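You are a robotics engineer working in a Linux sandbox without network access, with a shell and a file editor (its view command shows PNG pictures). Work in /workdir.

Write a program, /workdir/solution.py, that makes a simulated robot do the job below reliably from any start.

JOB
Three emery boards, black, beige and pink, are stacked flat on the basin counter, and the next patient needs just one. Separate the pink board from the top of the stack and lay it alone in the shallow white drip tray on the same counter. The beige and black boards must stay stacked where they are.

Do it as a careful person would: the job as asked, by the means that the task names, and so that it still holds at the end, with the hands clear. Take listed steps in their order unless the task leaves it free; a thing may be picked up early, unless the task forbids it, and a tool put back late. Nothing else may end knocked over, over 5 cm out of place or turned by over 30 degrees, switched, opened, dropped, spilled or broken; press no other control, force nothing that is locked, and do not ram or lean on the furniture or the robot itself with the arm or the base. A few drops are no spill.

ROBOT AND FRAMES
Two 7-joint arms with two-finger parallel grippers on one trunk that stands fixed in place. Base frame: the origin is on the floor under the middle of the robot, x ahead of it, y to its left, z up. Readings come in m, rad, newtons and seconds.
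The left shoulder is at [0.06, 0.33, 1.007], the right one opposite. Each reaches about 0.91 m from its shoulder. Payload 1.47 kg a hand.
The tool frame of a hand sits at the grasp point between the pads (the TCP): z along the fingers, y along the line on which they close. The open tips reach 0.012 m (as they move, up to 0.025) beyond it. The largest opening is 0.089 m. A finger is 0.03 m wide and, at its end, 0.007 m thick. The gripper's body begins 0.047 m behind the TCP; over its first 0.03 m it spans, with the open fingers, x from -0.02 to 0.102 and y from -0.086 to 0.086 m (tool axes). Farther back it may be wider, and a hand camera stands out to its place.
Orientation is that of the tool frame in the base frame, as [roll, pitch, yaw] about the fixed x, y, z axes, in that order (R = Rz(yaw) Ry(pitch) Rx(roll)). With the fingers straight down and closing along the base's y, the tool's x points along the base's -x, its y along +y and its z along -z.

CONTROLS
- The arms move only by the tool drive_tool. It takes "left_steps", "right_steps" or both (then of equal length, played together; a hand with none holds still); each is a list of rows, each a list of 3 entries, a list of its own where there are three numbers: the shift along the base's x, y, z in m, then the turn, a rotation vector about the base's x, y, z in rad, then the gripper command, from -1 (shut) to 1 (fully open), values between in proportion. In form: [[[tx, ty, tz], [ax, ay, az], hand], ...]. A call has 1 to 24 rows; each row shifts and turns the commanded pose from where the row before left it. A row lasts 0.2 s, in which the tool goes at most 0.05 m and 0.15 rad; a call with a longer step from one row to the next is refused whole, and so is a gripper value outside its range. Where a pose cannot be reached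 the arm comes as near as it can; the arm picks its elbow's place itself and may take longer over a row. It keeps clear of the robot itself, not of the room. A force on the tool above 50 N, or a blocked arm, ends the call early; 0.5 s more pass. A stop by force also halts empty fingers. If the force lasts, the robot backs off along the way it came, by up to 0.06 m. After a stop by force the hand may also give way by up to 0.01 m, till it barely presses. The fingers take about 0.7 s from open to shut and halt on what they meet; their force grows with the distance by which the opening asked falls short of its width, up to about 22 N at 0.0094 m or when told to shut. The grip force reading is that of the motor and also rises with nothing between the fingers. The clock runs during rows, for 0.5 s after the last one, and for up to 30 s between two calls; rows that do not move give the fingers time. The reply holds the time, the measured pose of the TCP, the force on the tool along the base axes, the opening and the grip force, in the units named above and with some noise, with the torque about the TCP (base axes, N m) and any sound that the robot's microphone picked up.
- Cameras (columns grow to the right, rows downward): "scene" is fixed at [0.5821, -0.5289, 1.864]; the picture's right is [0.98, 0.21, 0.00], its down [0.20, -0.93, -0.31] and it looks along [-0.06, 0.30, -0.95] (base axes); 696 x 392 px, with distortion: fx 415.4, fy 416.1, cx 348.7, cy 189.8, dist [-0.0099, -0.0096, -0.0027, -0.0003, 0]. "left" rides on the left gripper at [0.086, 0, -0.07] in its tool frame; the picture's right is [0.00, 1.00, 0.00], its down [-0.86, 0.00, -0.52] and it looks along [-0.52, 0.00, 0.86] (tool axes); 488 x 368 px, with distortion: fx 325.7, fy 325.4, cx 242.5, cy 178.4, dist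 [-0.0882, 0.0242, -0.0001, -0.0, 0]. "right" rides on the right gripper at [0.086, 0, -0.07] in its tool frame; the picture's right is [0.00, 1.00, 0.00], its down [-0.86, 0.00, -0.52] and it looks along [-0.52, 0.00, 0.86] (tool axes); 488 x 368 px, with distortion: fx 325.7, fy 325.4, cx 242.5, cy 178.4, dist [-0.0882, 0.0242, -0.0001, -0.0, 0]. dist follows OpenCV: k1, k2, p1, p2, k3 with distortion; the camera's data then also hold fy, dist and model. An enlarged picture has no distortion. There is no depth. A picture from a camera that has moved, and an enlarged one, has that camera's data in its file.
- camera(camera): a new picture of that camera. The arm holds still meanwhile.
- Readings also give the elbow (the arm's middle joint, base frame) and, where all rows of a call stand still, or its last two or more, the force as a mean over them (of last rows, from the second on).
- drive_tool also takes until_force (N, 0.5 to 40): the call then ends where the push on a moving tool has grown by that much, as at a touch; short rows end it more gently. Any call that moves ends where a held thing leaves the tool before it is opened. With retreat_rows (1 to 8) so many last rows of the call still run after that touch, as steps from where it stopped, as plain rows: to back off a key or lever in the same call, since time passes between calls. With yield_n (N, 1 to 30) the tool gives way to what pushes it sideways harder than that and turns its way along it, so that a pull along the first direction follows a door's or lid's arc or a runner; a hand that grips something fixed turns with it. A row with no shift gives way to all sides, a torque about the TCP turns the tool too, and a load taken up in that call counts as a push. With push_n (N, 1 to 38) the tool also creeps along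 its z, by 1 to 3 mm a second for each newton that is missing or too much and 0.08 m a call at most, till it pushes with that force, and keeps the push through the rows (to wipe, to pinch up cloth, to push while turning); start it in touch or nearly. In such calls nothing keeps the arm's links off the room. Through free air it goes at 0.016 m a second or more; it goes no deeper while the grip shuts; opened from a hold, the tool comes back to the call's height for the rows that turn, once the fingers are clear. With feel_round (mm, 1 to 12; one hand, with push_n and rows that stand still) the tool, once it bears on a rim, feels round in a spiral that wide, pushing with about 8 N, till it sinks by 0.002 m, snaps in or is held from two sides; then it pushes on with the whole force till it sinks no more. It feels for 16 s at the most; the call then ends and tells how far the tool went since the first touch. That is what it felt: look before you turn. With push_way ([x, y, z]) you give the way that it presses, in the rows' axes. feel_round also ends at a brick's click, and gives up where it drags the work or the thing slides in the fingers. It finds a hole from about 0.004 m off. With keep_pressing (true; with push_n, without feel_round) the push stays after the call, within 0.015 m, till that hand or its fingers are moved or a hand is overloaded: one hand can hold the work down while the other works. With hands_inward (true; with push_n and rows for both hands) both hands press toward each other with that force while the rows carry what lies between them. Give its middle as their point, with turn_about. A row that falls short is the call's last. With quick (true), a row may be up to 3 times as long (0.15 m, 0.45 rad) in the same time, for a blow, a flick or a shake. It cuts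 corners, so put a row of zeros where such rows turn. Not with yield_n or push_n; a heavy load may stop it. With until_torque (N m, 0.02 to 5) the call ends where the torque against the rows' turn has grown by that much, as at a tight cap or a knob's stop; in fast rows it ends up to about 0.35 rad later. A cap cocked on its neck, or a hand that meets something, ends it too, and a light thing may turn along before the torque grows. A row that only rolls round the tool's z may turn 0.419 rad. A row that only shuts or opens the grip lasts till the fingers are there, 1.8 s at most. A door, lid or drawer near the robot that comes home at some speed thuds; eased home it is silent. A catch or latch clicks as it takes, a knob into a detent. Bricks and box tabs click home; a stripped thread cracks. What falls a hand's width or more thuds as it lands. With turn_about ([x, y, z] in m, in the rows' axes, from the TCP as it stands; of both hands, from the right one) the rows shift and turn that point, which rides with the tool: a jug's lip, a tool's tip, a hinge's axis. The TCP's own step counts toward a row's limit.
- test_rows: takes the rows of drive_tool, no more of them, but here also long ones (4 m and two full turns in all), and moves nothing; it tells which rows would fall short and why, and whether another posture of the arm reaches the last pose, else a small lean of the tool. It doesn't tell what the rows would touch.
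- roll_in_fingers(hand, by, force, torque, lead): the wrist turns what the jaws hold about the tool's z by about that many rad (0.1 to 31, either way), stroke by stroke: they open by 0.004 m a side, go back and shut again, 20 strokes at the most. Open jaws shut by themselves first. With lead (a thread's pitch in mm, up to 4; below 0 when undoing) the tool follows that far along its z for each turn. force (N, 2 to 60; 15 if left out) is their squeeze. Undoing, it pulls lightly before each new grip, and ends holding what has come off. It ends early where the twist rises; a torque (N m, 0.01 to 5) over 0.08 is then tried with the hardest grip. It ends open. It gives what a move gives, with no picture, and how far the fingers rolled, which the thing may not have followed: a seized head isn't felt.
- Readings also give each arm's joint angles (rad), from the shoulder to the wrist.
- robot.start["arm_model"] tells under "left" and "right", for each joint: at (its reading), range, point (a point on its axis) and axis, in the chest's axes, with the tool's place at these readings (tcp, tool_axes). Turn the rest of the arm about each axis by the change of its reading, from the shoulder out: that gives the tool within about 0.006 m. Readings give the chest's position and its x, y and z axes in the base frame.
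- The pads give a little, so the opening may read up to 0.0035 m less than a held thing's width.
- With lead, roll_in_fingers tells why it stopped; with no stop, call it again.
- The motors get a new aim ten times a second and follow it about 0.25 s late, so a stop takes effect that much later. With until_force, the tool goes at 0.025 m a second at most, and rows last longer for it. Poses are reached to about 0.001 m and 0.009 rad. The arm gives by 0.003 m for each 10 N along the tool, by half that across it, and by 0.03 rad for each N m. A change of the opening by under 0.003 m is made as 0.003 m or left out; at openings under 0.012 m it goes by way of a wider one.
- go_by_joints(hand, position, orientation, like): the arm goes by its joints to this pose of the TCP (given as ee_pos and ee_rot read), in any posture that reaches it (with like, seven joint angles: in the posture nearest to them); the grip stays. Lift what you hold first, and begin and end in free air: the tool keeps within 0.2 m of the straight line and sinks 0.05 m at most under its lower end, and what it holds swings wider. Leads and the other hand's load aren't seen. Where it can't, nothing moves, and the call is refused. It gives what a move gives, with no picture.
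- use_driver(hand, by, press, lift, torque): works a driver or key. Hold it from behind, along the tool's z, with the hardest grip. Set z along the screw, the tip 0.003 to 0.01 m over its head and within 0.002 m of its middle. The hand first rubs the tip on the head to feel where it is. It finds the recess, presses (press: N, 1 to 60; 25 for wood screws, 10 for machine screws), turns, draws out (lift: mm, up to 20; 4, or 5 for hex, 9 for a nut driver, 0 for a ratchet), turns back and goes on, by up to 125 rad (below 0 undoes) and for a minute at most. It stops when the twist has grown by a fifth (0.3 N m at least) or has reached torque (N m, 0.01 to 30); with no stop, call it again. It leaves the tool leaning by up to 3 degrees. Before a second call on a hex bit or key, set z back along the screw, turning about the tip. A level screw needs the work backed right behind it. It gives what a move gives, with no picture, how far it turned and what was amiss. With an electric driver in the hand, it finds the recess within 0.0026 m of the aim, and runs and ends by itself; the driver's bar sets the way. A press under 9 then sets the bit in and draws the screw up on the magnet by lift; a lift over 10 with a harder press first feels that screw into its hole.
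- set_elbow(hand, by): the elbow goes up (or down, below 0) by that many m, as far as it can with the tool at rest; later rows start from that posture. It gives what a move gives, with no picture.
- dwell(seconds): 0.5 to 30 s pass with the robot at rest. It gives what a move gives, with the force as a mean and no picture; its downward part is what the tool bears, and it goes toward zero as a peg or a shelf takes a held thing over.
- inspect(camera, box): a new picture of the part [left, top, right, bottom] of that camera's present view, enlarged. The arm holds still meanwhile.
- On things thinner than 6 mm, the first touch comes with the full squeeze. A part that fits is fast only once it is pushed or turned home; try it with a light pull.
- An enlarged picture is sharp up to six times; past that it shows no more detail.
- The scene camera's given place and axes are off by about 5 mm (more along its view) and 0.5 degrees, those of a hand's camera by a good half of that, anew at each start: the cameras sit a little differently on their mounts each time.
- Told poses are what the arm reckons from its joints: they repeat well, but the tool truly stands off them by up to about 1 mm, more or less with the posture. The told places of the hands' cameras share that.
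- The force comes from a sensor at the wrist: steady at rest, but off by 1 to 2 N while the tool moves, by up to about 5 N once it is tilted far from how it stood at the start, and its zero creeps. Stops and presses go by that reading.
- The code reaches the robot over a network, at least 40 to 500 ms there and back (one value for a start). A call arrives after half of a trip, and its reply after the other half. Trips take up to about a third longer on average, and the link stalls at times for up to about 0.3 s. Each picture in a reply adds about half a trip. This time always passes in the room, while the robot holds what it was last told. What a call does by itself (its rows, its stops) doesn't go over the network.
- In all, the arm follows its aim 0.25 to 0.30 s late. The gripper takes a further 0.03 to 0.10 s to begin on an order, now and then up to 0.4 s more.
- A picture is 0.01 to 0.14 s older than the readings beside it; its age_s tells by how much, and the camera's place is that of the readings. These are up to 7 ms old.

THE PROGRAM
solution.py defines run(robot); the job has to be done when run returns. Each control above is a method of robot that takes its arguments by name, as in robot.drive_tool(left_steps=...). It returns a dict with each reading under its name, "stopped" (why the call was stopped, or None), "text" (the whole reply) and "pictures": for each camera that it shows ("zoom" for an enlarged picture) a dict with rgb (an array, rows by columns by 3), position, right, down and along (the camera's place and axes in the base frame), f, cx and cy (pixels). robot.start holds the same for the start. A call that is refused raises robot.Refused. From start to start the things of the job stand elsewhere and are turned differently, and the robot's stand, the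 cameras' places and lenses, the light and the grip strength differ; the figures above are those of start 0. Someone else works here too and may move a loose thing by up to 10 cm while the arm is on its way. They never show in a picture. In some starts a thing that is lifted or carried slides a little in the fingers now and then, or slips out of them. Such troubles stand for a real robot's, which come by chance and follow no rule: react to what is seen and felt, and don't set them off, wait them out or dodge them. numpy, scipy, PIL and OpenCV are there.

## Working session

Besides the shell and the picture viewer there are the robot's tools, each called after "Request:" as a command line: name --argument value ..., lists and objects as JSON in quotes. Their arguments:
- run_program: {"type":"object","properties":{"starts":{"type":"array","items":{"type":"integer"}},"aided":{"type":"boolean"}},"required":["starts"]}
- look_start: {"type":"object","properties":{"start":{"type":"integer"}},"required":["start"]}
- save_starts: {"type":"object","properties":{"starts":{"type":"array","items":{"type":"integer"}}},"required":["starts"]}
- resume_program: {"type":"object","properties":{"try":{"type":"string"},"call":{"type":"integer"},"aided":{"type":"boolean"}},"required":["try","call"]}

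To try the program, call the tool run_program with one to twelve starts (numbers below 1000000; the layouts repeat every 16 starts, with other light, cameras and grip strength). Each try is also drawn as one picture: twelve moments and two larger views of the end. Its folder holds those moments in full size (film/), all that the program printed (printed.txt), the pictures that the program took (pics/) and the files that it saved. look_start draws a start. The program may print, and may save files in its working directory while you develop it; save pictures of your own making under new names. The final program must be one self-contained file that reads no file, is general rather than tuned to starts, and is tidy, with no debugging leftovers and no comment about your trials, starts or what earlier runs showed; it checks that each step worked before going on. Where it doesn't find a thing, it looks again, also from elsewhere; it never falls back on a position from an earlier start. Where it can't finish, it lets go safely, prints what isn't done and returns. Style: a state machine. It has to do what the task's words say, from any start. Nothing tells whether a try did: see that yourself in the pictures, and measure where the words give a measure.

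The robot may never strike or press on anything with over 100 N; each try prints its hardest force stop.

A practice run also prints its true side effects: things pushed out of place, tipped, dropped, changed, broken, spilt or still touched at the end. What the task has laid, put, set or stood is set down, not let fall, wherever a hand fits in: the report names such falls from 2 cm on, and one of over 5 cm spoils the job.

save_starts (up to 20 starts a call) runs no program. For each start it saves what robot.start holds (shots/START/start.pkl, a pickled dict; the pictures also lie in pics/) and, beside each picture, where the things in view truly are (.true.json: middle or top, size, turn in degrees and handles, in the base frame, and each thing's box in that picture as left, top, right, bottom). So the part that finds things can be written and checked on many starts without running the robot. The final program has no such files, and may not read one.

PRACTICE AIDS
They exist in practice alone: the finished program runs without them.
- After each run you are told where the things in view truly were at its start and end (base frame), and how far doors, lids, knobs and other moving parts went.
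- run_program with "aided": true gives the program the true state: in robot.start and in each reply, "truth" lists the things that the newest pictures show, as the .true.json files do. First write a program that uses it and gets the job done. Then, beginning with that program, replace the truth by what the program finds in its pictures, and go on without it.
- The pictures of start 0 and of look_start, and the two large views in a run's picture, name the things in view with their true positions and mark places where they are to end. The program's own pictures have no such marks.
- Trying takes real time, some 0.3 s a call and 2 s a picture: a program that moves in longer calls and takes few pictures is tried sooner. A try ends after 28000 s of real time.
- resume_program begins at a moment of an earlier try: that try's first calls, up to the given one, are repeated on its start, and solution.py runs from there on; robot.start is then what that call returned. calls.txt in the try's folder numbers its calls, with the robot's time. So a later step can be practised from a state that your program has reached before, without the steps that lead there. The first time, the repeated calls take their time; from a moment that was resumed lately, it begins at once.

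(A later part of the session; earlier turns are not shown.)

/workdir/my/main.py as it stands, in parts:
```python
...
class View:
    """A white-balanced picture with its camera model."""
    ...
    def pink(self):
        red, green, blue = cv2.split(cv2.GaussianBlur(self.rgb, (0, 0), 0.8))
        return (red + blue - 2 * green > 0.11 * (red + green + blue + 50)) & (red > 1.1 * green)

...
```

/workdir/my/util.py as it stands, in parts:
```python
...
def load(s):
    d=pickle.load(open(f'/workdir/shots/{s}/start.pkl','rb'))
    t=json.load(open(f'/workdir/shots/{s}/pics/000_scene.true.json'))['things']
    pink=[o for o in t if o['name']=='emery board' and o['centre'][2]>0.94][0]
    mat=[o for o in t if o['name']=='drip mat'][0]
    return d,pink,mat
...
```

View /workdir/my/awk.png

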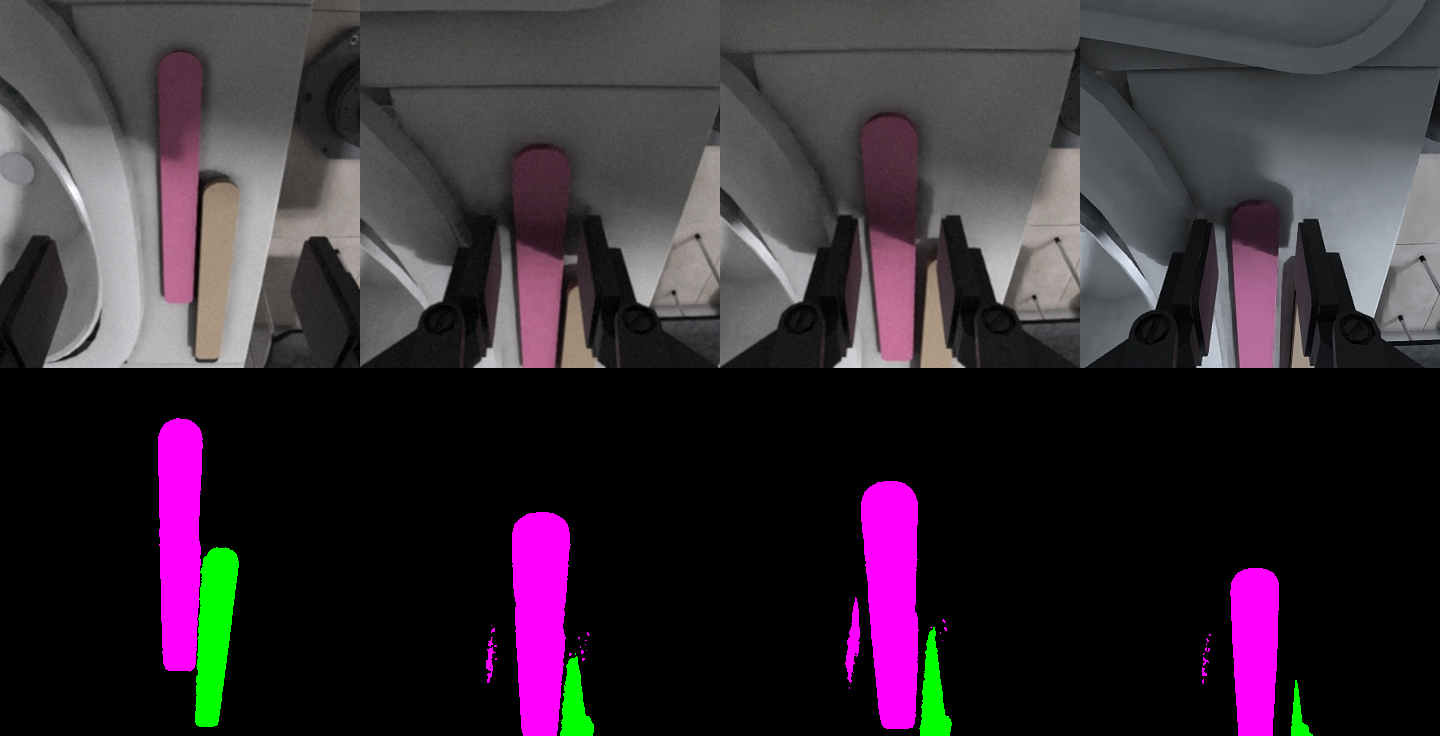

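```bash
cd /workdir/my && cat -n main.py | sed -n 1,330p
```

```text
     1	"""Take the pink emery board off its stack and lay it alone in the drip tray.
     2	
     3	The right hand feels the height of the pink board's face, pinches its long
     4	edges less deeply than the board is thick, carries it low over the counter and
     5	sets it down in the tray. The class Job is the state machine.
     6	"""
     7	from dataclasses import dataclass
     8	
     9	import cv2
    10	import numpy as np
    11	from scipy import fft, ndimage, optimize
    12	from scipy.spatial.transform import Rotation
    13	
    14	# The things, in m.
    15	BOARD_LENGTH, BOARD_WIDTH, BOARD_THICKNESS = 0.17, 0.02, 0.0044
    16	TRAY_LENGTH, TRAY_WIDTH, TRAY_CORNER = 0.26, 0.178, 0.028
    17	TRAY_RIM_WIDTH, TRAY_RIM_HEIGHT, TRAY_FLOOR = 0.011, 0.008, 0.004
    18	
    19	# The hand, in m.
    20	TIP_REACH = 0.025       # fingertips beyond the TCP at small openings
    21	FEEL_OPENING = 0.012    # both tips come down on the board's face
    22	STRADDLE_OPENING = 0.032
    23	PINCH_OPENING = 0.015
    24	FULL_OPENING = 0.089
    25	PINCH_DEPTH = 0.0035    # tips below the board's face, short of the next board
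    26	CARRY_HEIGHT = 0.0165   # board's underside above the counter
    27	
    28	# The right arm, in m and rad. Both postures keep the elbow in, away from the side wall.
    29	SHOULDER = np.array([0.06, -0.33, 1.007])
    30	ARM_LENGTH = 0.632                      # shoulder to wrist, a little short of stretched
    31	WRIST_BACK, WRIST_UP = 0.076, 0.247     # from the TCP, with the fingers straight down
    32	REST_PLACE, REST_YAW = np.array([0.30, -0.28, 1.19]), np.radians(-120)
    33	REST_POSTURE = [-0.85, -0.85, 0.46, 1.93, 0.38, 1.98, 1.71]
    34	WORK_POSTURE = [-2.0, -0.8, 1.95, 1.3, 0.75, 1.6, 1.5]
    35	PICK_YAW, LAY_YAW = np.radians(-105), np.radians(-140)  # middles of the half turns used
    36	LEAST_YAW = np.radians(-187)
    37	
    38	# Where the hand's camera searches from: x, y and the hand's yaw in degrees.
    39	LOOKOUTS = ((0.55, -0.33, -160), (0.45, -0.3, -160), (0.58, -0.28, -90), (0.55, -0.1, -90), (0.45, -0.1, -160))
    40	
    41	TRAY_SCORE = 0.68       # least match that counts as the tray
    42	MOST_SETBACKS = 16
    43	
    44	UP = np.array([0.0, 0.0, 1.0])
    45	
    46	
    47	# ---------------------------------------------------------------- geometry
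    48	
    49	def direction(yaw):
    50	    return np.array([np.cos(yaw), np.sin(yaw), 0.0])
    51	
    52	
    53	def nearest_half_turn(yaw, reference):
    54	    """The angle of the same line that lies nearest to the reference."""
    55	    return reference + (yaw - reference + np.pi / 2) % np.pi - np.pi / 2
    56	
    57	
    58	def outline_distance(s, t, length, width, radius):
    59	    """Signed distance from a rounded rectangle, positive outside."""
    60	    a = np.abs(s) - length / 2 + radius
    61	    b = np.abs(t) - width / 2 + radius
    62	    outside = np.hypot(np.maximum(a, 0), np.maximum(b, 0))
    63	    return outside + np.minimum(np.maximum(a, b), 0) - radius
    64	
    65	
    66	@dataclass
    67	class Flat:
    68	    """A flat thing: the middle of its upper face and the way of its long axis."""
    69	    middle: np.ndarray
    70	    yaw: float
    71	    pitch: float = 0.0
    72	
    73	    @property
    74	    def turn(self):
    75	        return Rotation.from_euler("ZY", [self.yaw, self.pitch])
    76	
    77	    @property
    78	    def hand_turn(self):
    79	        """The tool square above the thing, its jaws across the long axis."""
    80	        return self.turn * Rotation.from_euler("x", np.pi)
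    81	
    82	    def to_base(self, points):
    83	        return np.asarray(points) @ self.turn.as_matrix().T + self.middle
    84	
    85	    def from_base(self, points):
    86	        return (np.asarray(points) - self.middle) @ self.turn.as_matrix()
    87	
    88	
    89	def room_in_tray(board, tray):
    90	    """Least distance from the board's corners to the inner side of the rim."""
    91	    corners = [[s * BOARD_LENGTH / 2, t * BOARD_WIDTH / 2, 0] for s in (-1, 1) for t in (-1, 1)]
    92	    s, t, _ = tray.from_base(board.to_base(corners)).T
    93	    return -outline_distance(s, t, TRAY_LENGTH, TRAY_WIDTH, TRAY_CORNER).max() - TRAY_RIM_WIDTH
    94	
    95	
    96	def within_reach(point):
    97	    """The nearest point at the same height that the hand reaches with its fingers straight down."""
    98	    x, y, z = point - SHOULDER
    99	    reach = WRIST_BACK + np.sqrt(max(ARM_LENGTH ** 2 - (z + WRIST_UP) ** 2, 0))
   100	    return point - np.array([x, y, 0]) * max(1 - reach / np.hypot(x, y), 0)
   101	
   102	
   103	# ---------------------------------------------------------------- seeing
   104	
   105	class View:
   106	    """A white-balanced picture with its camera model."""
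   107	
   108	    def __init__(self, picture, shift=0.0):
   109	        rgb = np.asarray(picture["rgb"], np.float32)
   110	        self.grey = rgb.mean(axis=2)
   111	        bright = self.grey >= max(np.median(self.grey), 1.0)
   112	        self.rgb = rgb / np.median(rgb[bright] / self.grey[bright, None], axis=0)
   113	        self.place = np.asarray(picture["position"], float) + shift
   114	        self.axes = np.array([picture["right"], picture["down"], picture["along"]], float)
   115	        self.lens = np.array([[picture["f"], 0, picture["cx"]],
   116	                              [0, picture.get("fy", picture["f"]), picture["cy"]],
   117	                              [0, 0, 1]], float)
   118	        self.dist = np.asarray(picture.get("dist", np.zeros(5)), float)
   119	
   120	    def rays(self, pixels):
   121	        pixels = np.asarray(pixels, float).reshape(-1, 1, 2)
   122	        flat = cv2.undistortPoints(pixels, self.lens, self.dist).reshape(-1, 2)
   123	        return flat @ self.axes[:2] + self.axes[2]
   124	
   125	    def on_level(self, rays, z):
   126	        return self.place + rays * (z - self.place[2]) / rays[..., 2:]
   127	
   128	    def sample(self, image, points):
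   129	        """The image's values where the points appear; NaN outside the picture."""
   130	        x, y, z = np.moveaxis((points - self.place) @ self.axes.T, -1, 0)
   131	        x, y = x / np.maximum(z, 1e-3), y / np.maximum(z, 1e-3)
   132	        k1, k2, p1, p2, k3 = self.dist
   133	        r = x * x + y * y
   134	        gain = 1 + r * (k1 + r * (k2 + r * k3))
   135	        u = x * gain + 2 * p1 * x * y + p2 * (r + 2 * x * x)
   136	        v = y * gain + 2 * p2 * x * y + p1 * (r + 2 * y * y)
   137	        columns = np.where((z > 0) & (r < 1.6), u * self.lens[0, 0] + self.lens[0, 2], -1)
   138	        rows = v * self.lens[1, 1] + self.lens[1, 2]
   139	        return ndimage.map_coordinates(image, [rows, columns], order=1, cval=np.nan)
   140	
   141	    def pink(self):
   142	        red, green, blue = cv2.split(cv2.GaussianBlur(self.rgb, (0, 0), 0.8))
   143	        return (red + blue - 2 * green > 0.11 * (red + green + blue + 50)) & (red > 1.1 * green)
   144	
   145	    def beige(self):
   146	        red, green, blue = cv2.split(cv2.GaussianBlur(self.rgb, (0, 0), 0.8))
   147	        total = red + green + blue + 50
   148	        return (red - blue > 0.06 * total) & (green - blue > 0.03 * total)
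   149	
   150	    def black(self):
   151	        return cv2.GaussianBlur(self.grey, (0, 0), 0.8) < 0.35 * np.percentile(self.grey, 80)
   152	
   153	    def outlines(self, mask):
   154	        """Rays to each patch's outline, largest first, less the picture's border and dim reflections."""
   155	        contours, _ = cv2.findContours(mask.astype(np.uint8), cv2.RETR_EXTERNAL, cv2.CHAIN_APPROX_NONE)
   156	        last = np.array(mask.shape[::-1]) - 1
   157	        brightest_near = cv2.dilate(self.grey, np.ones((5, 5), np.uint8))
   158	        for contour in sorted(contours, key=cv2.contourArea, reverse=True):
   159	            pixels = contour[:, 0]
   160	            light = brightest_near[pixels[:, 1], pixels[:, 0]]
   161	            inside = ((pixels > 0) & (pixels < last)).all(axis=1)
   162	            pixels = pixels[inside & (light > 0.45 * np.percentile(light, 80))]
   163	            if cv2.contourArea(contour) > 100 and len(pixels) > 30:
   164	                rays = self.rays(pixels)
   165	                if rays[:, 2].max() < -0.1:
   166	                    yield rays
   167	
   168	
   169	def level_box(view, rays, z):
   170	    """Pose, length and width of the box round an outline that lies at height z."""
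   171	    points = view.on_level(rays, z)[:, :2].astype(np.float32)
   172	    (x, y), sides, degrees = cv2.minAreaRect(points)
   173	    yaw = np.radians(degrees if sides[0] > sides[1] else degrees + 90)
   174	    return Flat(np.array([x, y, z]), nearest_half_turn(yaw, PICK_YAW)), max(sides), min(sides)
   175	
   176	
   177	def fit_board(view, rays, guess, height_doubt):
   178	    """Fit a board of the known size to an outline; None if it does not match."""
   179	    def misfit(p):
   180	        board = Flat(p[:3], p[3], p[4])
   181	        eye, local = board.from_base(view.place), rays @ board.turn.as_matrix()
   182	        depth = -eye[2] / local[:, 2]
   183	        s, t, _ = (eye + local * depth[:, None]).T
   184	        radius = np.clip(np.where(s > 0, p[6], p[7]), 0, BOARD_WIDTH / 2)
   185	        gap = outline_distance(s, t, BOARD_LENGTH, BOARD_WIDTH, radius)
   186	        return gap * view.lens[0, 0] / depth - p[5]
   187	
   188	    def cost(p):
   189	        pixels = misfit(p)
   190	        softened = np.sign(pixels) * np.sqrt(np.log1p(pixels ** 2))
   191	        return np.concatenate([softened * np.sqrt(300 / len(rays)), (p - start) / doubt])
   192	
   193	    # Middle, yaw, pitch, the colour's bleed in pixels and the two ends' radii.
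   194	    start = np.array([*guess.middle, guess.yaw, guess.pitch, 0.0, 0.006, 0.006])
   195	    doubt = np.array([0.03, 0.03, height_doubt, 0.2, 0.05, 0.7, 0.004, 0.004])
   196	    best = optimize.least_squares(cost, start, x_scale=doubt, max_nfev=150).x
   197	    if np.mean(np.abs(misfit(best)) < 2.0) < 0.75 or abs(best[5]) > 2.5:
   198	        return None
   199	    return Flat(best[:3], best[3], best[4])
   200	
   201	
   202	def find_board(view, z=None):
   203	    """The pink board in full view. Without z, its size gives its height."""
   204	    for rays in view.outlines(view.pink()):
   205	        level = z
   206	        if z is None:
   207	            level = view.place[2] - BOARD_LENGTH / level_box(view, rays, view.place[2] - 1)[1]
   208	        guess, length, width = level_box(view, rays, level)
   209	        pixel = np.linalg.norm(guess.middle - view.place) / view.lens[0, 0]
   210	        if abs(length - BOARD_LENGTH) < 0.02 and abs(width - BOARD_WIDTH) < 0.004 + 4 * pixel:
   211	            board = fit_board(view, rays, guess, 0.03 if z is None else 0.003)
   212	            if board:
   213	                return board
   214	    return None
   215	
   216	
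   217	def find_upright_board(view, z):
   218	    """The upper edge, at height z, of the pink board where it stands on its long edge."""
   219	    for rays in view.outlines(view.pink()):
   220	        edge, length, width = level_box(view, rays, z)
   221	        if abs(length - BOARD_LENGTH) < 0.025 and width < 0.7 * BOARD_WIDTH:
   222	            return edge
   223	    return None
   224	
   225	
   226	def track_board(view, expected):
   227	    """The pink board close by the hand, where its ends may be out of view."""
   228	    for rays in view.outlines(view.pink()):
   229	        seen = level_box(view, rays, expected.middle[2])[0]
   230	        guess = Flat(seen.middle, nearest_half_turn(seen.yaw, expected.yaw))
   231	        return fit_board(view, rays, expected, 0.005) or fit_board(view, rays, guess, 0.005)
   232	    return None
   233	
   234	
   235	def edge_field(view, grid):
   236	    """The slope of brightness on a level grid as x + iy, its length squashed to below 1."""
   237	    plan = view.sample(np.log(cv2.GaussianBlur(view.grey, (0, 0), 0.6) + 10), grid)
   238	    slope = (ndimage.gaussian_filter(plan, 0.8, order=(1, 0))
   239	             + 1j * ndimage.gaussian_filter(plan, 0.8, order=(0, 1)))
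   240	    seen = np.isfinite(slope)
   241	    slope[~seen] = 0
   242	    grain = np.percentile(np.abs(slope[seen]), 35) if seen.any() else 1.0
   243	    return slope / np.hypot(np.abs(slope), 2 * grain + 0.002)
   244	
   245	
   246	def find_tray(views, around, span):
   247	    """Best match for the tray's bright lip within span of a point at its height, and the score."""
   248	    cell = 0.002
   249	    count = fft.next_fast_len(int(2 * (span + TRAY_LENGTH * 0.65) / cell))
   250	    steps = (np.arange(count) - count // 2) * cell
   251	    x, y = np.meshgrid(steps, steps, indexing="ij")
   252	    grid = around + np.stack([x, y, np.zeros_like(x)], axis=-1)
   253	    spectrum = fft.fft2(sum(edge_field(view, grid) for view in views))
   254	    in_range = np.hypot(x, y) <= span
   255	    best, best_score = None, -1.0
   256	    for yaw in np.radians(np.arange(0, 180, 2)):
   257	        s, t = x * np.cos(yaw) + y * np.sin(yaw), y * np.cos(yaw) - x * np.sin(yaw)
   258	        gap = outline_distance(s, t, TRAY_LENGTH, TRAY_WIDTH, TRAY_CORNER)
   259	        dx, dy = np.gradient(gap, cell)
   260	        inside, edge, outside = (np.exp(-((gap - at) / 0.0025) ** 2) for at in (-0.006, 0, 0.007))
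   261	        pattern = ((inside + outside) / 2 - edge) * (dx + 1j * dy) / edge.sum()
   262	        score = fft.ifft2(spectrum * np.conj(fft.fft2(fft.ifftshift(pattern)))).real * in_range
   263	        peak = np.unravel_index(score.argmax(), score.shape)
   264	        if score[peak] > best_score:
   265	            best, best_score = Flat(grid[peak], yaw), score[peak]
   266	    return best, best_score
   267	
   268	
   269	def jaw_offset(view, position, turn):
   270	    """How far along the tool's y the mirror line of the two black fingertips seems to be off the TCP."""
   271	    cell = 0.0002
   272	    x, y = np.meshgrid(np.linspace(0, 0.02, 41), np.arange(-200, 201) * cell, indexing="ij")
   273	    tips = np.stack([x, y, np.full_like(x, TIP_REACH)], axis=-1)
   274	    plan = view.sample(cv2.GaussianBlur(view.grey, (0, 0), 0.8), tips @ turn.as_matrix().T + position)
   275	    dark = np.percentile(plan, 5) + 5
   276	    slope = ndimage.gaussian_filter1d(np.clip(plan / dark, 1.2, 2.2), 2.0, order=1)
   277	    offsets = np.arange(-400, 401) * cell / 2
   278	    match = -sum(np.convolve(row, row) for row in slope) * (np.abs(offsets) < 0.008)
   279	    return offsets[match.argmax()] if match.max() > 0.2 * np.sum(slope ** 2) else None
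   280	
   281	
   282	def cover(view, mask, board, margin):
   283	    """Area of a colour on and round a board's place, in board faces."""
   284	    cell = 0.001
   285	    s, t = np.meshgrid(*(np.arange(-side / 2 - margin, side / 2 + margin, cell)
   286	                         for side in (BOARD_LENGTH, BOARD_WIDTH)))
   287	    points = board.to_base(np.stack([s, t, np.zeros_like(s)], axis=-1))
   288	    return np.nansum(view.sample(mask.astype(float), points)) * cell ** 2 / (BOARD_LENGTH * BOARD_WIDTH)
   289	
   290	
   291	def free_grip(view, board, wanted):
   292	    """The first place along the board, from the wanted one on, with no beige board next to it."""
   293	    s, t = np.meshgrid(np.arange(-0.1, 0.1, 0.001), (-0.027, -0.023, 0.023, 0.027))
   294	    points = board.to_base(np.stack([s, t, np.zeros_like(s)], axis=-1))
   295	    taken = s[view.sample(view.beige().astype(float), points) > 0.5]
   296	    places = np.arange(wanted, BOARD_LENGTH / 2, 0.001)
   297	    return next((at for at in places if np.all(np.abs(taken - at) > 0.02)), BOARD_LENGTH / 2)
   298	
   299	
   300	def top_of_stack(view, stack):
   301	    """Which of the other two boards shows its whole face at the stack's place, if just one does."""
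   302	    beige = cover(view, view.beige(), stack, 0.015) > 0.5
   303	    black = cover(view, view.black(), stack, 0.015) > 0.5
   304	    return None if beige == black else "beige" if beige else "black"
   305	
   306	
   307	# ---------------------------------------------------------------- moving
   308	
   309	class Setback(Exception):
   310	    """A step did not work."""
   311	
   312	
   313	class Blocked(Setback):
   314	    """The arm met something where it expected free air."""
   315	
   316	
   317	class Hand:
   318	    def __init__(self, robot, side):
   319	        self.robot, self.side, self.reading = robot, side, robot.start
   320	        self.asked_opening = self.opening
   321	
   322	    @property
   323	    def position(self):
   324	        return np.array(self.reading[f"{self.side}_ee_pos"])
   325	
   326	    @property
   327	    def turn(self):
   328	        return Rotation.from_euler("xyz", self.reading[f"{self.side}_ee_rot"])
   329	
   330	    @property
```

```bash
cd /workdir/my && cat -n main.py | sed -n 330,700p
```

```text
   330	    @property
   331	    def opening(self):
   332	        return self.reading[f"{self.side}_opening"]
   333	
   334	    @property
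   335	    def holds_board(self):
   336	        return abs(self.opening - BOARD_WIDTH) < 0.003 and self.reading[f"{self.side}_finger_force"] > 5
   337	
   338	    def drive(self, shift, twist, count, **options):
   339	        """Play equal rows; False if they were cut short."""
   340	        grip = float(np.clip(2 * self.asked_opening / FULL_OPENING - 1, -1, 1))
   341	        rows = [[shift.tolist(), twist.tolist(), grip]] * count
   342	        for first in range(0, count, 24):
   343	            self.reading = self.robot.drive_tool(**{f"{self.side}_steps": rows[first:first + 24]}, **options)
   344	            if self.reading["stopped"]:
   345	                return False
   346	        return True
   347	
   348	    def set_opening(self, opening):
   349	        self.asked_opening = opening
   350	        self.drive(np.zeros(3), np.zeros(3), 3)
   351	
   352	    def try_move(self, position, turn=None, step=0.035, turn_step=0.13, **options):
   353	        shift = position - self.position
   354	        twist = np.zeros(3) if turn is None else (turn * self.turn.inv()).as_rotvec()
   355	        count = int(max(np.linalg.norm(shift) / step, np.linalg.norm(twist) / turn_step)) + 1
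   356	        return self.drive(shift / count, twist / count, count, **options)
   357	
   358	    def move(self, position, turn=None, **options):
   359	        """Go straight through free air."""
   360	        held = self.holds_board
   361	        self.try_move(position, turn, **options)
   362	        if held and not self.holds_board:
   363	            raise Setback("the board has slipped out of the fingers")
   364	        self.check_arrival(position)
   365	
   366	    def swing(self, position, turn, posture):
   367	        """Go by the joints into a posture; straight, if the arm has no such way."""
   368	        try:
   369	            self.reading = self.robot.go_by_joints(hand=self.side, position=position.tolist(),
   370	                                                   orientation=turn.as_euler("xyz").tolist(), like=posture)
   371	        except self.robot.Refused:
   372	            self.try_move(position, turn)
   373	        self.check_arrival(position)
   374	
   375	    def check_arrival(self, position):
   376	        if self.reading["stopped"]:
   377	            raise Blocked(self.reading["stopped"])
   378	        if np.linalg.norm(position - self.position) > 0.01:
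   379	            raise Setback("the hand fell short of its aim")
   380	
   381	    def feel_down(self, distance):
   382	        """Sink slowly; True if the hand or what it holds touched something."""
   383	        return not self.try_move(self.position - distance * UP, step=0.0012, until_force=2.5)
   384	
   385	
   386	# ---------------------------------------------------------------- the job
   387	
   388	class Job:
   389	    """Each state does one step, checks it and returns the next state."""
   390	
   391	    def __init__(self, robot):
   392	        self.robot = robot
   393	        self.hand = Hand(robot, "right")
   394	        self.board = None           # the pink board as last seen or felt
   395	        self.on_stack = self.hemmed_in = False
   396	        self.stack = None           # where it lay on the other two
   397	        self.tray = None
   398	        self.counter_z = None
   399	        self.lifted_before = False
   400	        self.scene = None           # the last scene view with the arm out of the way
   401	        self.board_in_scene = None
   402	        self.close_view = None      # the last view of the whole board from the hand
   403	        self.scene_shift = np.zeros(3)
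   404	        self.camera_offset = 0.0    # the hand camera's error along the closing line
   405	        self.grip_at = 0.0          # along the board, from its middle
   406	        self.failed_pinches = 0
   407	        self.pinch_depth = PINCH_DEPTH
   408	        self.laid = self.stack_checked = False
   409	
   410	    def run(self):
   411	        state, setbacks = self.make_room, 0
   412	        while state:
   413	            try:
   414	                state = state()
   415	            except (Setback, self.robot.Refused) as trouble:
   416	                print(f"{state.__name__}: {trouble}")
   417	                if state == self.give_up:
   418	                    break
   419	                setbacks += 4 if isinstance(trouble, Blocked) else 1
   420	                state = self.recover if setbacks < MOST_SETBACKS else self.give_up
   421	        if not self.laid:
   422	            print("Not done: the pink board was not seen to lie in the drip tray.")
   423	        elif not self.stack_checked:
   424	            print("Not done: the beige and black boards were not seen stacked in their place.")
   425	        else:
   426	            print("Done: the pink board lies alone in the drip tray, the other two are still stacked.")
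   427	
   428	    # States
   429	
   430	    def make_room(self):
   431	        left = Hand(self.robot, "left")
   432	        x, y, z = left.position
   433	        if y < 0.2:
   434	            left.move(np.array([min(x, 0.35), 0.25, z]))
   435	        return self.survey
   436	
   437	    def survey(self):
   438	        """Find the pink board and, once the counter's height is known, see if it is in the tray."""
   439	        self.laid = False
   440	        self.scene = self.look("scene")
   441	        z = None if self.counter_z is None else self.counter_z + TRAY_FLOOR + BOARD_THICKNESS
   442	        self.board_in_scene = find_board(self.scene, z)
   443	        self.board = self.board_in_scene or self.search(lambda view: find_board(view, z), "pink board")
   444	        if z is not None:
   445	            self.tray = self.see_tray(self.scene) or self.search(self.see_tray, "tray")
   446	            self.laid = room_in_tray(self.board, self.tray) > 0.008
   447	        return self.check_stack if self.laid else self.approach
   448	
   449	    def approach(self):
   450	        for height in (0.16, 0.1):
   451	            self.close_view = view = self.look_down_on(self.board, height)
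   452	            self.board = find_board(view)
   453	            if not self.board:
   454	                return self.tip_over
   455	        self.on_stack = cover(view, view.beige(), self.board, 0.02) > 0.012
   456	        self.note_counter_height()
   457	        self.align_scene_camera()
   458	        return self.choose_grip
   459	
   460	    def tip_over(self):
   461	        """Nudge a board that has landed on its edge, so that it falls away from the counter's front."""
   462	        edge = self.lifted_before and find_upright_board(self.close_view, self.counter_z + BOARD_WIDTH)
   463	        if not edge:
   464	            raise Setback("the pink board is not in full view below the hand")
   465	        self.hand.set_opening(FEEL_OPENING)
   466	        for across, gap, step in ((-0.025, 0.015, 0.015), (-0.025, -0.005, 0.004), (-0.003, -0.005, 0.003)):
   467	            self.hand.move(edge.to_base([0, across, TIP_REACH + gap]), edge.hand_turn, step=step)
   468	        self.withdraw()
   469	        return self.survey
   470	
   471	    def choose_grip(self):
   472	        """Grip the middle, or as far toward the near end as the reach to the tray or the stack asks."""
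   473	        self.tray = self.see_tray(self.scene) or self.tray
   474	        if not self.tray:
   475	            raise Setback("the tray is not in view")
   476	        over_tray = self.at_carry_height(self.tray.middle)
   477	        beyond_reach = np.linalg.norm(over_tray - within_reach(over_tray))
   478	        wanted = min(beyond_reach + (0, 0, 0.035, -0.035)[self.failed_pinches % 4], 0.05)
   479	        self.grip_at = free_grip(self.close_view, self.board, wanted) if self.lifted_before else wanted
   480	        self.hemmed_in = self.grip_at > wanted
   481	        return self.line_up
   482	
   483	    def line_up(self):
   484	        hand = self.hand
   485	        hand.set_opening(STRADDLE_OPENING)
   486	        hand.move(self.over_grip(0.022) + 0.01 * direction(self.board.yaw), self.board.hand_turn, step=0.015)
   487	        picture = self.robot.camera(camera="right")["pictures"]["right"]
   488	        offset = jaw_offset(View(picture), hand.position, hand.turn)
   489	        if offset is not None:
   490	            self.camera_offset = offset
   491	        self.confirm_board(self.hand_view(picture), self.board, 0.015)
   492	        return self.feel_height
   493	
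   494	    def feel_height(self):
   495	        hand = self.hand
   496	        hand.set_opening(FEEL_OPENING)
   497	        hand.move(self.over_grip(0.016), self.board.hand_turn, step=0.005)
   498	        if not hand.feel_down(0.028):
   499	            raise Setback("the fingertips did not meet the board")
   500	        touch_z = hand.position[2]
   501	        hand.move(hand.position + 0.006 * UP, step=0.003)
   502	        hand.set_opening(STRADDLE_OPENING)
   503	        self.confirm_board(self.look("right"), self.board, 0.006)
   504	        self.board.middle[2] += touch_z - self.over_grip(0)[2]
   505	        self.note_counter_height()
   506	        return self.pinch
   507	
   508	    def pinch(self):
   509	        hand, aim = self.hand, self.over_grip(-self.pinch_depth)
   510	        hand.move(aim + 0.008 * UP, self.board.hand_turn)
   511	        for _ in range(6):
   512	            free = hand.try_move(aim, self.board.hand_turn, step=0.0015, until_force=2.5)
   513	            too_deep = aim[2] - hand.position[2]
   514	            if not free or abs(too_deep) < 0.00055:
   515	                break
   516	        if -0.001 < too_deep < 0.0008:
   517	            hand.set_opening(PINCH_OPENING)
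   518	        if not hand.holds_board:
   519	            self.failed_pinches += 1
   520	            raise Setback("the fingers did not get hold of the board's edges")
   521	        if self.on_stack and not self.lifted_before:
   522	            self.stack = self.board
   523	        return self.lift
   524	
   525	    def lift(self):
   526	        self.lifted_before = True
   527	        self.bring(self.board.middle, self.board.yaw, step=0.002)
   528	        return self.draw_clear if self.hemmed_in else self.draw_off
   529	
   530	    def draw_clear(self):
   531	        """Pull a board that lay against the stack out by its end, to take it anew."""
   532	        self.bring(self.board.to_base([self.grip_at + 0.015, 0, 0]), self.board.yaw, step=0.008)
   533	        return self.lay
   534	
   535	    def draw_off(self):
   536	        """Go lengthwise toward the tray, which keeps the board over the counter."""
   537	        self.check_level()
   538	        self.follow_tray([self.look("scene")])
   539	        ahead = self.board.from_base(self.tray.middle)[0]
   540	        s, t, _ = self.tray.from_base(self.board.to_base([ahead - np.clip(ahead, -0.04, 0.04), 0, 0]))
   541	        self.bring(self.tray.to_base([np.clip(s, -0.11, 0.11), np.clip(t, -0.05, 0.05), 0]), self.board.yaw)
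   542	        if self.on_stack and self.stack and top_of_stack(self.look("scene"), self.stack) == "black":
   543	            return self.put_back
   544	        return self.carry
   545	
   546	    def put_back(self):
   547	        self.bring(self.stack.middle, self.stack.yaw)
   548	        self.pinch_depth = PINCH_DEPTH - 0.0007
   549	        raise Setback("the beige board came along")
   550	
   551	    def carry(self):
   552	        for _ in range(4):
   553	            self.check_level()
   554	            self.bring(self.tray.middle, max(nearest_half_turn(self.tray.yaw, LAY_YAW), LEAST_YAW))
   555	            if self.follow_tray([self.look("scene"), self.look("right")]) < 0.012:
   556	                return self.lay
   557	        raise Setback("the tray does not stay in place")
   558	
   559	    def lay(self):
   560	        self.set_down()
   561	        self.withdraw()
   562	        return self.survey
   563	
   564	    def check_stack(self):
   565	        if self.stack:
   566	            self.stack_checked = top_of_stack(self.scene, self.stack) == "beige"
   567	            if not self.stack_checked:
   568	                self.stack_checked = top_of_stack(self.look_down_on(self.stack, 0.16), self.stack) == "beige"
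   569	                self.withdraw()
   570	        return None
   571	
   572	    def recover(self):
   573	        self.hand.set_opening(self.hand.asked_opening)
   574	        self.set_down()
   575	        self.withdraw()
   576	        return self.survey
   577	
   578	    def give_up(self):
   579	        self.recover()
   580	        return None
   581	
   582	    # Looking
   583	
   584	    def hand_view(self, picture):
   585	        return View(picture, self.hand.turn.apply([0, -self.camera_offset, 0]))
   586	
   587	    def look(self, camera):
   588	        picture = self.robot.camera(camera=camera)["pictures"][camera]
   589	        return View(picture, self.scene_shift) if camera == "scene" else self.hand_view(picture)
   590	
   591	    def look_from(self, place, yaw):
   592	        hand, goal = self.hand, Flat(within_reach(place), yaw)
   593	        if hand.opening < FULL_OPENING - 0.005:
   594	            hand.set_opening(FULL_OPENING)
   595	        if np.linalg.norm(goal.middle - hand.position) > 0.12:
   596	            hand.swing(goal.middle, goal.hand_turn, WORK_POSTURE)
   597	        else:
   598	            hand.move(goal.middle, goal.hand_turn)
   599	        return self.look("right")
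   600	
   601	    def look_down_on(self, thing, height):
   602	        return self.look_from(thing.middle + height * (UP + 0.3 * direction(thing.yaw)), thing.yaw)
   603	
   604	    def search(self, find, name):
   605	        """Look over the counter with the hand's camera, from several places."""
   606	        for x, y, degrees in LOOKOUTS:
   607	            found = find(self.look_from(np.array([x, y, REST_PLACE[2]]), np.radians(degrees)))
   608	            if found:
   609	                return found
   610	        raise Setback(f"the {name} was not found")
   611	
   612	    def see_tray(self, view):
   613	        around = np.array([*self.board.middle[:2], self.counter_z + TRAY_RIM_HEIGHT])
   614	        tray, score = find_tray([view], around, 0.45)
   615	        return tray if score > TRAY_SCORE else None
   616	
   617	    def follow_tray(self, views):
   618	        """Look for the tray near its last place and tell how far it has moved."""
   619	        last = np.array([*self.tray.middle[:2], self.counter_z + TRAY_RIM_HEIGHT])
   620	        tray, score = find_tray(views, last, 0.13)
   621	        if score > TRAY_SCORE:
   622	            self.tray = tray
   623	        return np.linalg.norm((self.tray.middle - last)[:2])
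   624	
   625	    def note_counter_height(self):
   626	        if not self.lifted_before:
   627	            self.counter_z = self.board.middle[2] - BOARD_THICKNESS * (3 if self.on_stack else 1)
   628	
   629	    def align_scene_camera(self):
   630	        """Take out the scene camera's mounting error, unless the board was moved meanwhile."""
   631	        if self.board_in_scene:
   632	            ray = self.board_in_scene.middle - self.scene.place
   633	            error = self.board.middle - self.scene.on_level(ray, self.board.middle[2])
   634	            if np.linalg.norm(self.scene_shift + error) < 0.025:
   635	                self.scene_shift += error
   636	                self.scene.place += error
   637	
   638	    def confirm_board(self, view, expected, tolerance):
   639	        board = track_board(view, expected)
   640	        if not board or np.linalg.norm((board.middle - expected.middle)[:2]) > tolerance:
   641	            raise Setback("the pink board is not where it should be")
   642	        self.board = board if abs(board.pitch) > np.radians(1.5) else Flat(board.middle, board.yaw)
   643	
   644	    # Handling
   645	
   646	    def over_grip(self, gap):
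   647	        """The TCP's place with the fingertips that far above the board's face."""
   648	        return self.board.to_base([self.grip_at, 0, TIP_REACH + gap])
   649	
   650	    def at_carry_height(self, point):
   651	        z = self.counter_z + CARRY_HEIGHT + BOARD_THICKNESS + TIP_REACH - PINCH_DEPTH
   652	        return np.array([point[0], point[1], z])
   653	
   654	    def bring(self, middle, yaw, step=0.012):
   655	        """Carry the board, level and low, over a place, and see how it then sits in the fingers."""
   656	        hand = self.hand
   657	        aim = within_reach(self.at_carry_height(middle + self.grip_at * direction(yaw)))
   658	        hand.move(aim, Flat(aim, yaw).hand_turn, step=step, turn_step=0.08)
   659	        expected = hand.position + hand.turn.apply([-self.grip_at, 0, TIP_REACH - self.pinch_depth])
   660	        self.confirm_board(self.look("right"), Flat(expected, yaw), 0.03)
   661	        self.grip_at = self.board.from_base(hand.position)[0]
   662	
   663	    def check_level(self):
   664	        if abs(self.board.pitch) > np.radians(4):
   665	            raise Setback("the board has tipped in the fingers")
   666	
   667	    def set_down(self):
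   668	        """Open the fingers, but only once the board rests on something."""
   669	        hand = self.hand
   670	        if hand.holds_board and not hand.feel_down(CARRY_HEIGHT + 0.01):
   671	            raise Setback("the board has met nothing to rest on")
   672	        hand.set_opening(max(hand.asked_opening, STRADDLE_OPENING))
   673	
   674	    def withdraw(self):
   675	        hand = self.hand
   676	        if self.counter_z is not None and hand.position[2] < self.counter_z + 0.12:
   677	            x, y, z = hand.position
   678	            hand.try_move(np.array([x, y, z + 0.015]), step=0.005)
   679	            hand.move(within_reach(np.array([x, y, self.counter_z + 0.15])), step=0.02)
   680	        hand.swing(REST_PLACE, Flat(REST_PLACE, REST_YAW).hand_turn, REST_POSTURE)
   681	
   682	
   683	def run(robot):
   684	    Job(robot).run()
```

```bash
cd /workdir/my && cat dev_tail.py inj2.py show.sh replay.py; ls; ls ../runs | tail -20
```

```text
# ---- dev logger
import pickle
np.set_printoptions(precision=4, suppress=True)
Flat.__repr__=lambda s:'F(%s y%.1f p%.1f)'%(s.middle,np.degrees(s.yaw),np.degrees(s.pitch))
def _spy(name):
    f=globals()[name]
    def g(*a,**k):
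        r=f(*a,**k);print('     ',name,r);return r
    globals()[name]=g
for _n in ('find_board','track_board','jaw_offset','cover','room_in_tray','find_tray'): _spy(_n)
class Spy:
    def __init__(s,r): s.r=r;s.start=r.start;s.Refused=r.Refused;s.log=[];s.last=r.start;s.n=0
    def state(s):
        import sys
        f=sys._getframe();n=''
        while f and f.f_code.co_name!='run': n=f.f_code.co_name;f=f.f_back
        return n
    def show(s,tag,r):
        print(s.n,s.state(),tag,r['time_s'],r['right_ee_pos'],np.round(np.degrees(r['right_ee_rot']),1),'F',r['right_force'],'o',r['right_opening'],r['right_finger_force'],'el',r['right_elbow'][1],'j',np.round(r['right_joint angles'],2) if tag else r['right_joint angles'][6],(r['stopped'] or '')[:100])
    def drive_tool(s,**k):
        k=HOOK(s,k)
        r=s.last=s.r.drive_tool(**k);s.n+=1;s.show('',r)
        return r
    def go_by_joints(s,**k):
        s.n+=1
        try: r=s.last=s.r.go_by_joints(**k)
        except s.Refused as e: print('REFUSED',k,e);raise
        s.show('JOINTS',r)
        return r
    def camera(s,camera):
        r=s.r.camera(camera=camera);s.n+=1
        s.log.append((s.state(),camera,r,s.last))
        print(s.n,s.state(),'PIC',camera,[(o['name'][:4],o.get('centre'),o['yaw'],o.get('tilt')) for o in r.get('truth',[]) if o['name'] in('emery board','drip tray')])
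        return r
    def __getattr__(s,n): s.n+=1;return getattr(s.r,n)
def HOOK(s,k): return k
def run(robot):
    s=Spy(robot)
    try: Job(s).run()
    finally: pickle.dump(s.log,open('log.pkl','wb'));print('.'*1+'\n'+' '*2200)
_draw=Job.draw_off
def draw_off(self):
    Job.draw_off=_draw
    x=[o for o in self.robot.start['truth'] if o['name']=='emery board'][0]['centre']
    d={(0.56,-0.16):(0.013,-0.03),(0.66,-0.11):(-0.013,-0.03),(0.61,-0.16):(0.022,-0.05),(0.61,-0.11):(0.013,-0.10),(0.56,-0.11):(0.008,-0.02),(0.66,-0.16):(0.0,-0.062)}[round(x[0],2),round(x[1],2)]
    self.hand.move(self.hand.position+[*d,0],step=0.01)
    self.hand.set_opening(0.032)
    raise Setback('INJECTED %s'%(d,))
Job.draw_off=draw_off
#!/bin/bash
grep -v '^ *$' /workdir/runs/$1/printed.txt | sed -E "s/\('emer', /(/g; s/np.float64//; s/ +/ /g; s/stopped in row ([0-9]+) \(right hand\)/ROW\1/; s/the force on the tool changed.*/touch/; s/ el [-0-9.]+ j [-0-9.]+//" | cut -c1-${2:-150}
import sys,glob,pickle
from main import *
np.set_printoptions(precision=4, suppress=True)
for run in sorted(sum([glob.glob(f'/workdir/runs/{p}*/log.pkl') for p in sys.argv[1:]],[])):
    print(run)
    for st,cam,r,last in pickle.load(open(run,'rb'))[:24]:
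        v=View(r['pictures'][cam]);T=[o for o in r.get('truth',[]) if o['name']=='emery board']
        if not T: continue
        t=T[0];e=Flat(np.array(t['centre'])+[0,0,.0022],nearest_half_turn(np.radians(t['yaw']),PICK_YAW))
        b=find_board(v) if st in('approach','survey') else track_board(v,e) if cam=='right' else None
        print('  ',st,cam,None if b is None else ((b.middle-e.middle)*1000).round(1),b and round(np.degrees(b.pitch),1),'beige %.3f black %.3f'%(cover(v,v.beige(),b or e,.02),cover(v,v.black(),b or e,.008)))
a.txt
awk.png
b.txt
dev_tail.py
exp_head.py
inj1.py
inj2.py
jo.png
jo.py
jo2.py
kin.py
left.png
main.py
main_v1.py
ortho.png
part1.py
replay.py
right.png
scene0.png
scene1.png
sheet.png
sheet.py
show.sh
slips.py
t1.py
t2.py
t3.py
util.py
011_start18
011_start22
012_start19
012_start20
012_start21
012_start23
012_start24
012_start25
012_start26
012_start27
013_start0
013_start1
013_start2
013_start22
013_start3
013_start7
014_start0
014_start1
014_start2
014_start22
```

```bash
cd /workdir/my && cat > refl.py <<'E'
import sys,pickle
from main import *
ims=[]
for run,idx in (('008_start13',None),('014_start2',None)):
    L=pickle.load(open(f'/workdir/runs/{run}/log.pkl','rb'))
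    print(run,[(i,l[0],l[1]) for i,l in enumerate(L)])
E
python refl.py
```

```text
008_start13 [(0, 'survey', 'scene'), (1, 'approach', 'right'), (2, 'approach', 'right'), (3, 'line_up', 'right'), (4, 'pinch', 'right'), (5, 'lift', 'right'), (6, 'survey', 'scene'), (7, 'approach', 'right'), (8, 'approach', 'right'), (9, 'line_up', 'right'), (10, 'pinch', 'right'), (11, 'lift', 'right'), (12, 'survey', 'scene'), (13, 'approach', 'right'), (14, 'approach', 'right'), (15, 'line_up', 'right'), (16, 'pinch', 'right'), (17, 'lift', 'right'), (18, 'survey', 'scene'), (19, 'approach', 'right'), (20, 'approach', 'right'), (21, 'line_up', 'right'), (22, 'pinch', 'right'), (23, 'lift', 'right'), (24, 'survey', 'scene'), (25, 'approach', 'right'), (26, 'approach', 'right'), (27, 'line_up', 'right'), (28, 'pinch', 'right'), (29, 'lift', 'right'), (30, 'survey', 'scene'), (31, 'approach', 'right'), (32, 'approach', 'right'), (33, 'line_up', 'right'), (34, 'pinch', 'right'), (35, 'lift', 'right'), (36, 'survey', 'scene'), (37, 'approach', 'right'), (38, 'approach', 'right'), (39, 'line_up', 'right'), (40, 'pinch', 'right'), (41, 'lift', 'right'), (42, 'survey', 'scene'), (43, 'approach', 'right'), (44, 'approach', 'right'), (45, 'line_up', 'right'), (46, 'pinch', 'right'), (47, 'lift', 'right'), (48, 'survey', 'scene'), (49, 'approach', 'right'), (50, 'approach', 'right'), (51, 'line_up', 'right'), (52, 'pinch', 'right'), (53, 'lift', 'right'), (54, 'survey', 'scene'), (55, 'approach', 'right'), (56, 'approach', 'right'), (57, 'line_up', 'right'), (58, 'pinch', 'right'), (59, 'lift', 'right'), (60, 'survey', 'scene'), (61, 'approach', 'right'), (62, 'approach', 'right'), (63, 'line_up', 'right'), (64, 'pinch', 'right'), (65, 'lift', 'right'), (66, 'survey', 'scene'), (67, 'approach',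 'right'), (68, 'approach', 'right'), (69, 'line_up', 'right'), (70, 'pinch', 'right'), (71, 'lift', 'right'), (72, 'draw_off', 'scene')]
014_start2 [(0, 'survey', 'scene'), (1, 'approach', 'right'), (2, 'approach', 'right'), (3, 'line_up', 'right'), (4, 'feel_height', 'right'), (5, 'lift', 'right'), (6, 'survey', 'scene'), (7, 'approach', 'right'), (8, 'approach', 'right'), (9, 'line_up', 'right'), (10, 'survey', 'scene'), (11, 'approach', 'right'), (12, 'approach', 'right'), (13, 'survey', 'scene'), (14, 'approach', 'right'), (15, 'approach', 'right'), (16, 'line_up', 'right'), (17, 'feel_height', 'right'), (18, 'survey', 'scene'), (19, 'approach', 'right'), (20, 'approach', 'right'), (21, 'line_up', 'right'), (22, 'survey', 'scene'), (23, 'approach', 'right'), (24, 'approach', 'right'), (25, 'line_up', 'right'), (26, 'survey', 'scene'), (27, 'approach', 'right'), (28, 'approach', 'right'), (29, 'line_up', 'right'), (30, 'survey', 'scene'), (31, 'approach', 'right'), (32, 'approach', 'right'), (33, 'line_up', 'right'), (34, 'survey', 'scene'), (35, 'approach', 'right'), (36, 'approach', 'right'), (37, 'line_up', 'right'), (38, 'survey', 'scene'), (39, 'approach', 'right'), (40, 'approach', 'right'), (41, 'line_up', 'right'), (42, 'survey', 'scene'), (43, 'approach', 'right'), (44, 'approach', 'right'), (45, 'line_up', 'right'), (46, 'survey', 'scene'), (47, 'approach', 'right'), (48, 'approach', 'right'), (49, 'line_up', 'right'), (50, 'survey', 'scene'), (51, 'approach', 'right'), (52, 'approach', 'right'), (53, 'line_up', 'right'), (54, 'survey', 'scene'), (55, 'approach', 'right'), (56, 'approach', 'right'), (57, 'line_up', 'right'), (58, 'survey', 'scene'), (59, 'approach', 'right'), (60, 'approach', 'right'), (61, 'line_up', 'right'), (62, 'feel_height', 'right'),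 (63, 'survey', 'scene'), (64, 'approach', 'right'), (65, 'approach', 'right'), (66, 'line_up', 'right')]
```

```bash
cd /workdir/my && cat > refl.py <<'E'
import sys,pickle
from main import *
from PIL import Image
rows=[]
for run,idx in (('008_start13',(5,11)),('014_start2',(9,12))):
    L=pickle.load(open(f'/workdir/runs/{run}/log.pkl','rb'))
    ims=[]
    for i in idx:
        st,cam,r,last=L[i];v=View(r['pictures'][cam]);m=v.pink()
        im=(255*(np.clip(v.rgb,0,255)/255)**0.6).astype(np.uint8)
        im=cv2.resize(im,None,fx=2,fy=2,interpolation=cv2.INTER_NEAREST)
        cs,_=cv2.findContours(m.astype(np.uint8), cv2.RETR_EXTERNAL, cv2.CHAIN_APPROX_NONE)
        c=max(cs,key=cv2.contourArea)[:,0]
        b=cv2.dilate(v.grey,np.ones((5,5),np.uint8))[c[:,1],c[:,0]]
        print(run,i,np.percentile(b,[0,2,5,10,20,30,50,80]).round())
        for p,l in zip(c,b): im[2*p[1]:2*p[1]+2,2*p[0]:2*p[0]+2]=(0,255,0) if l>0.45*np.percentile(b,80) else (255,0,0)
        ims.append(im)
    rows.append(np.hstack(ims))
Image.fromarray(np.vstack(rows)).save('refl.png')
E
python refl.py
```

```text
008_start13 5 [ 20.  24.  29.  40.  48.  57. 118. 140.]
008_start13 11 [ 14.  19.  23.  32.  39.  48. 105. 120.]
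014_start2 9 [ 29.  32.  34.  41.  50.  54.  62. 125.]
014_start2 12 [ 43.  54.  60.  65.  70.  72.  78. 130.]
```

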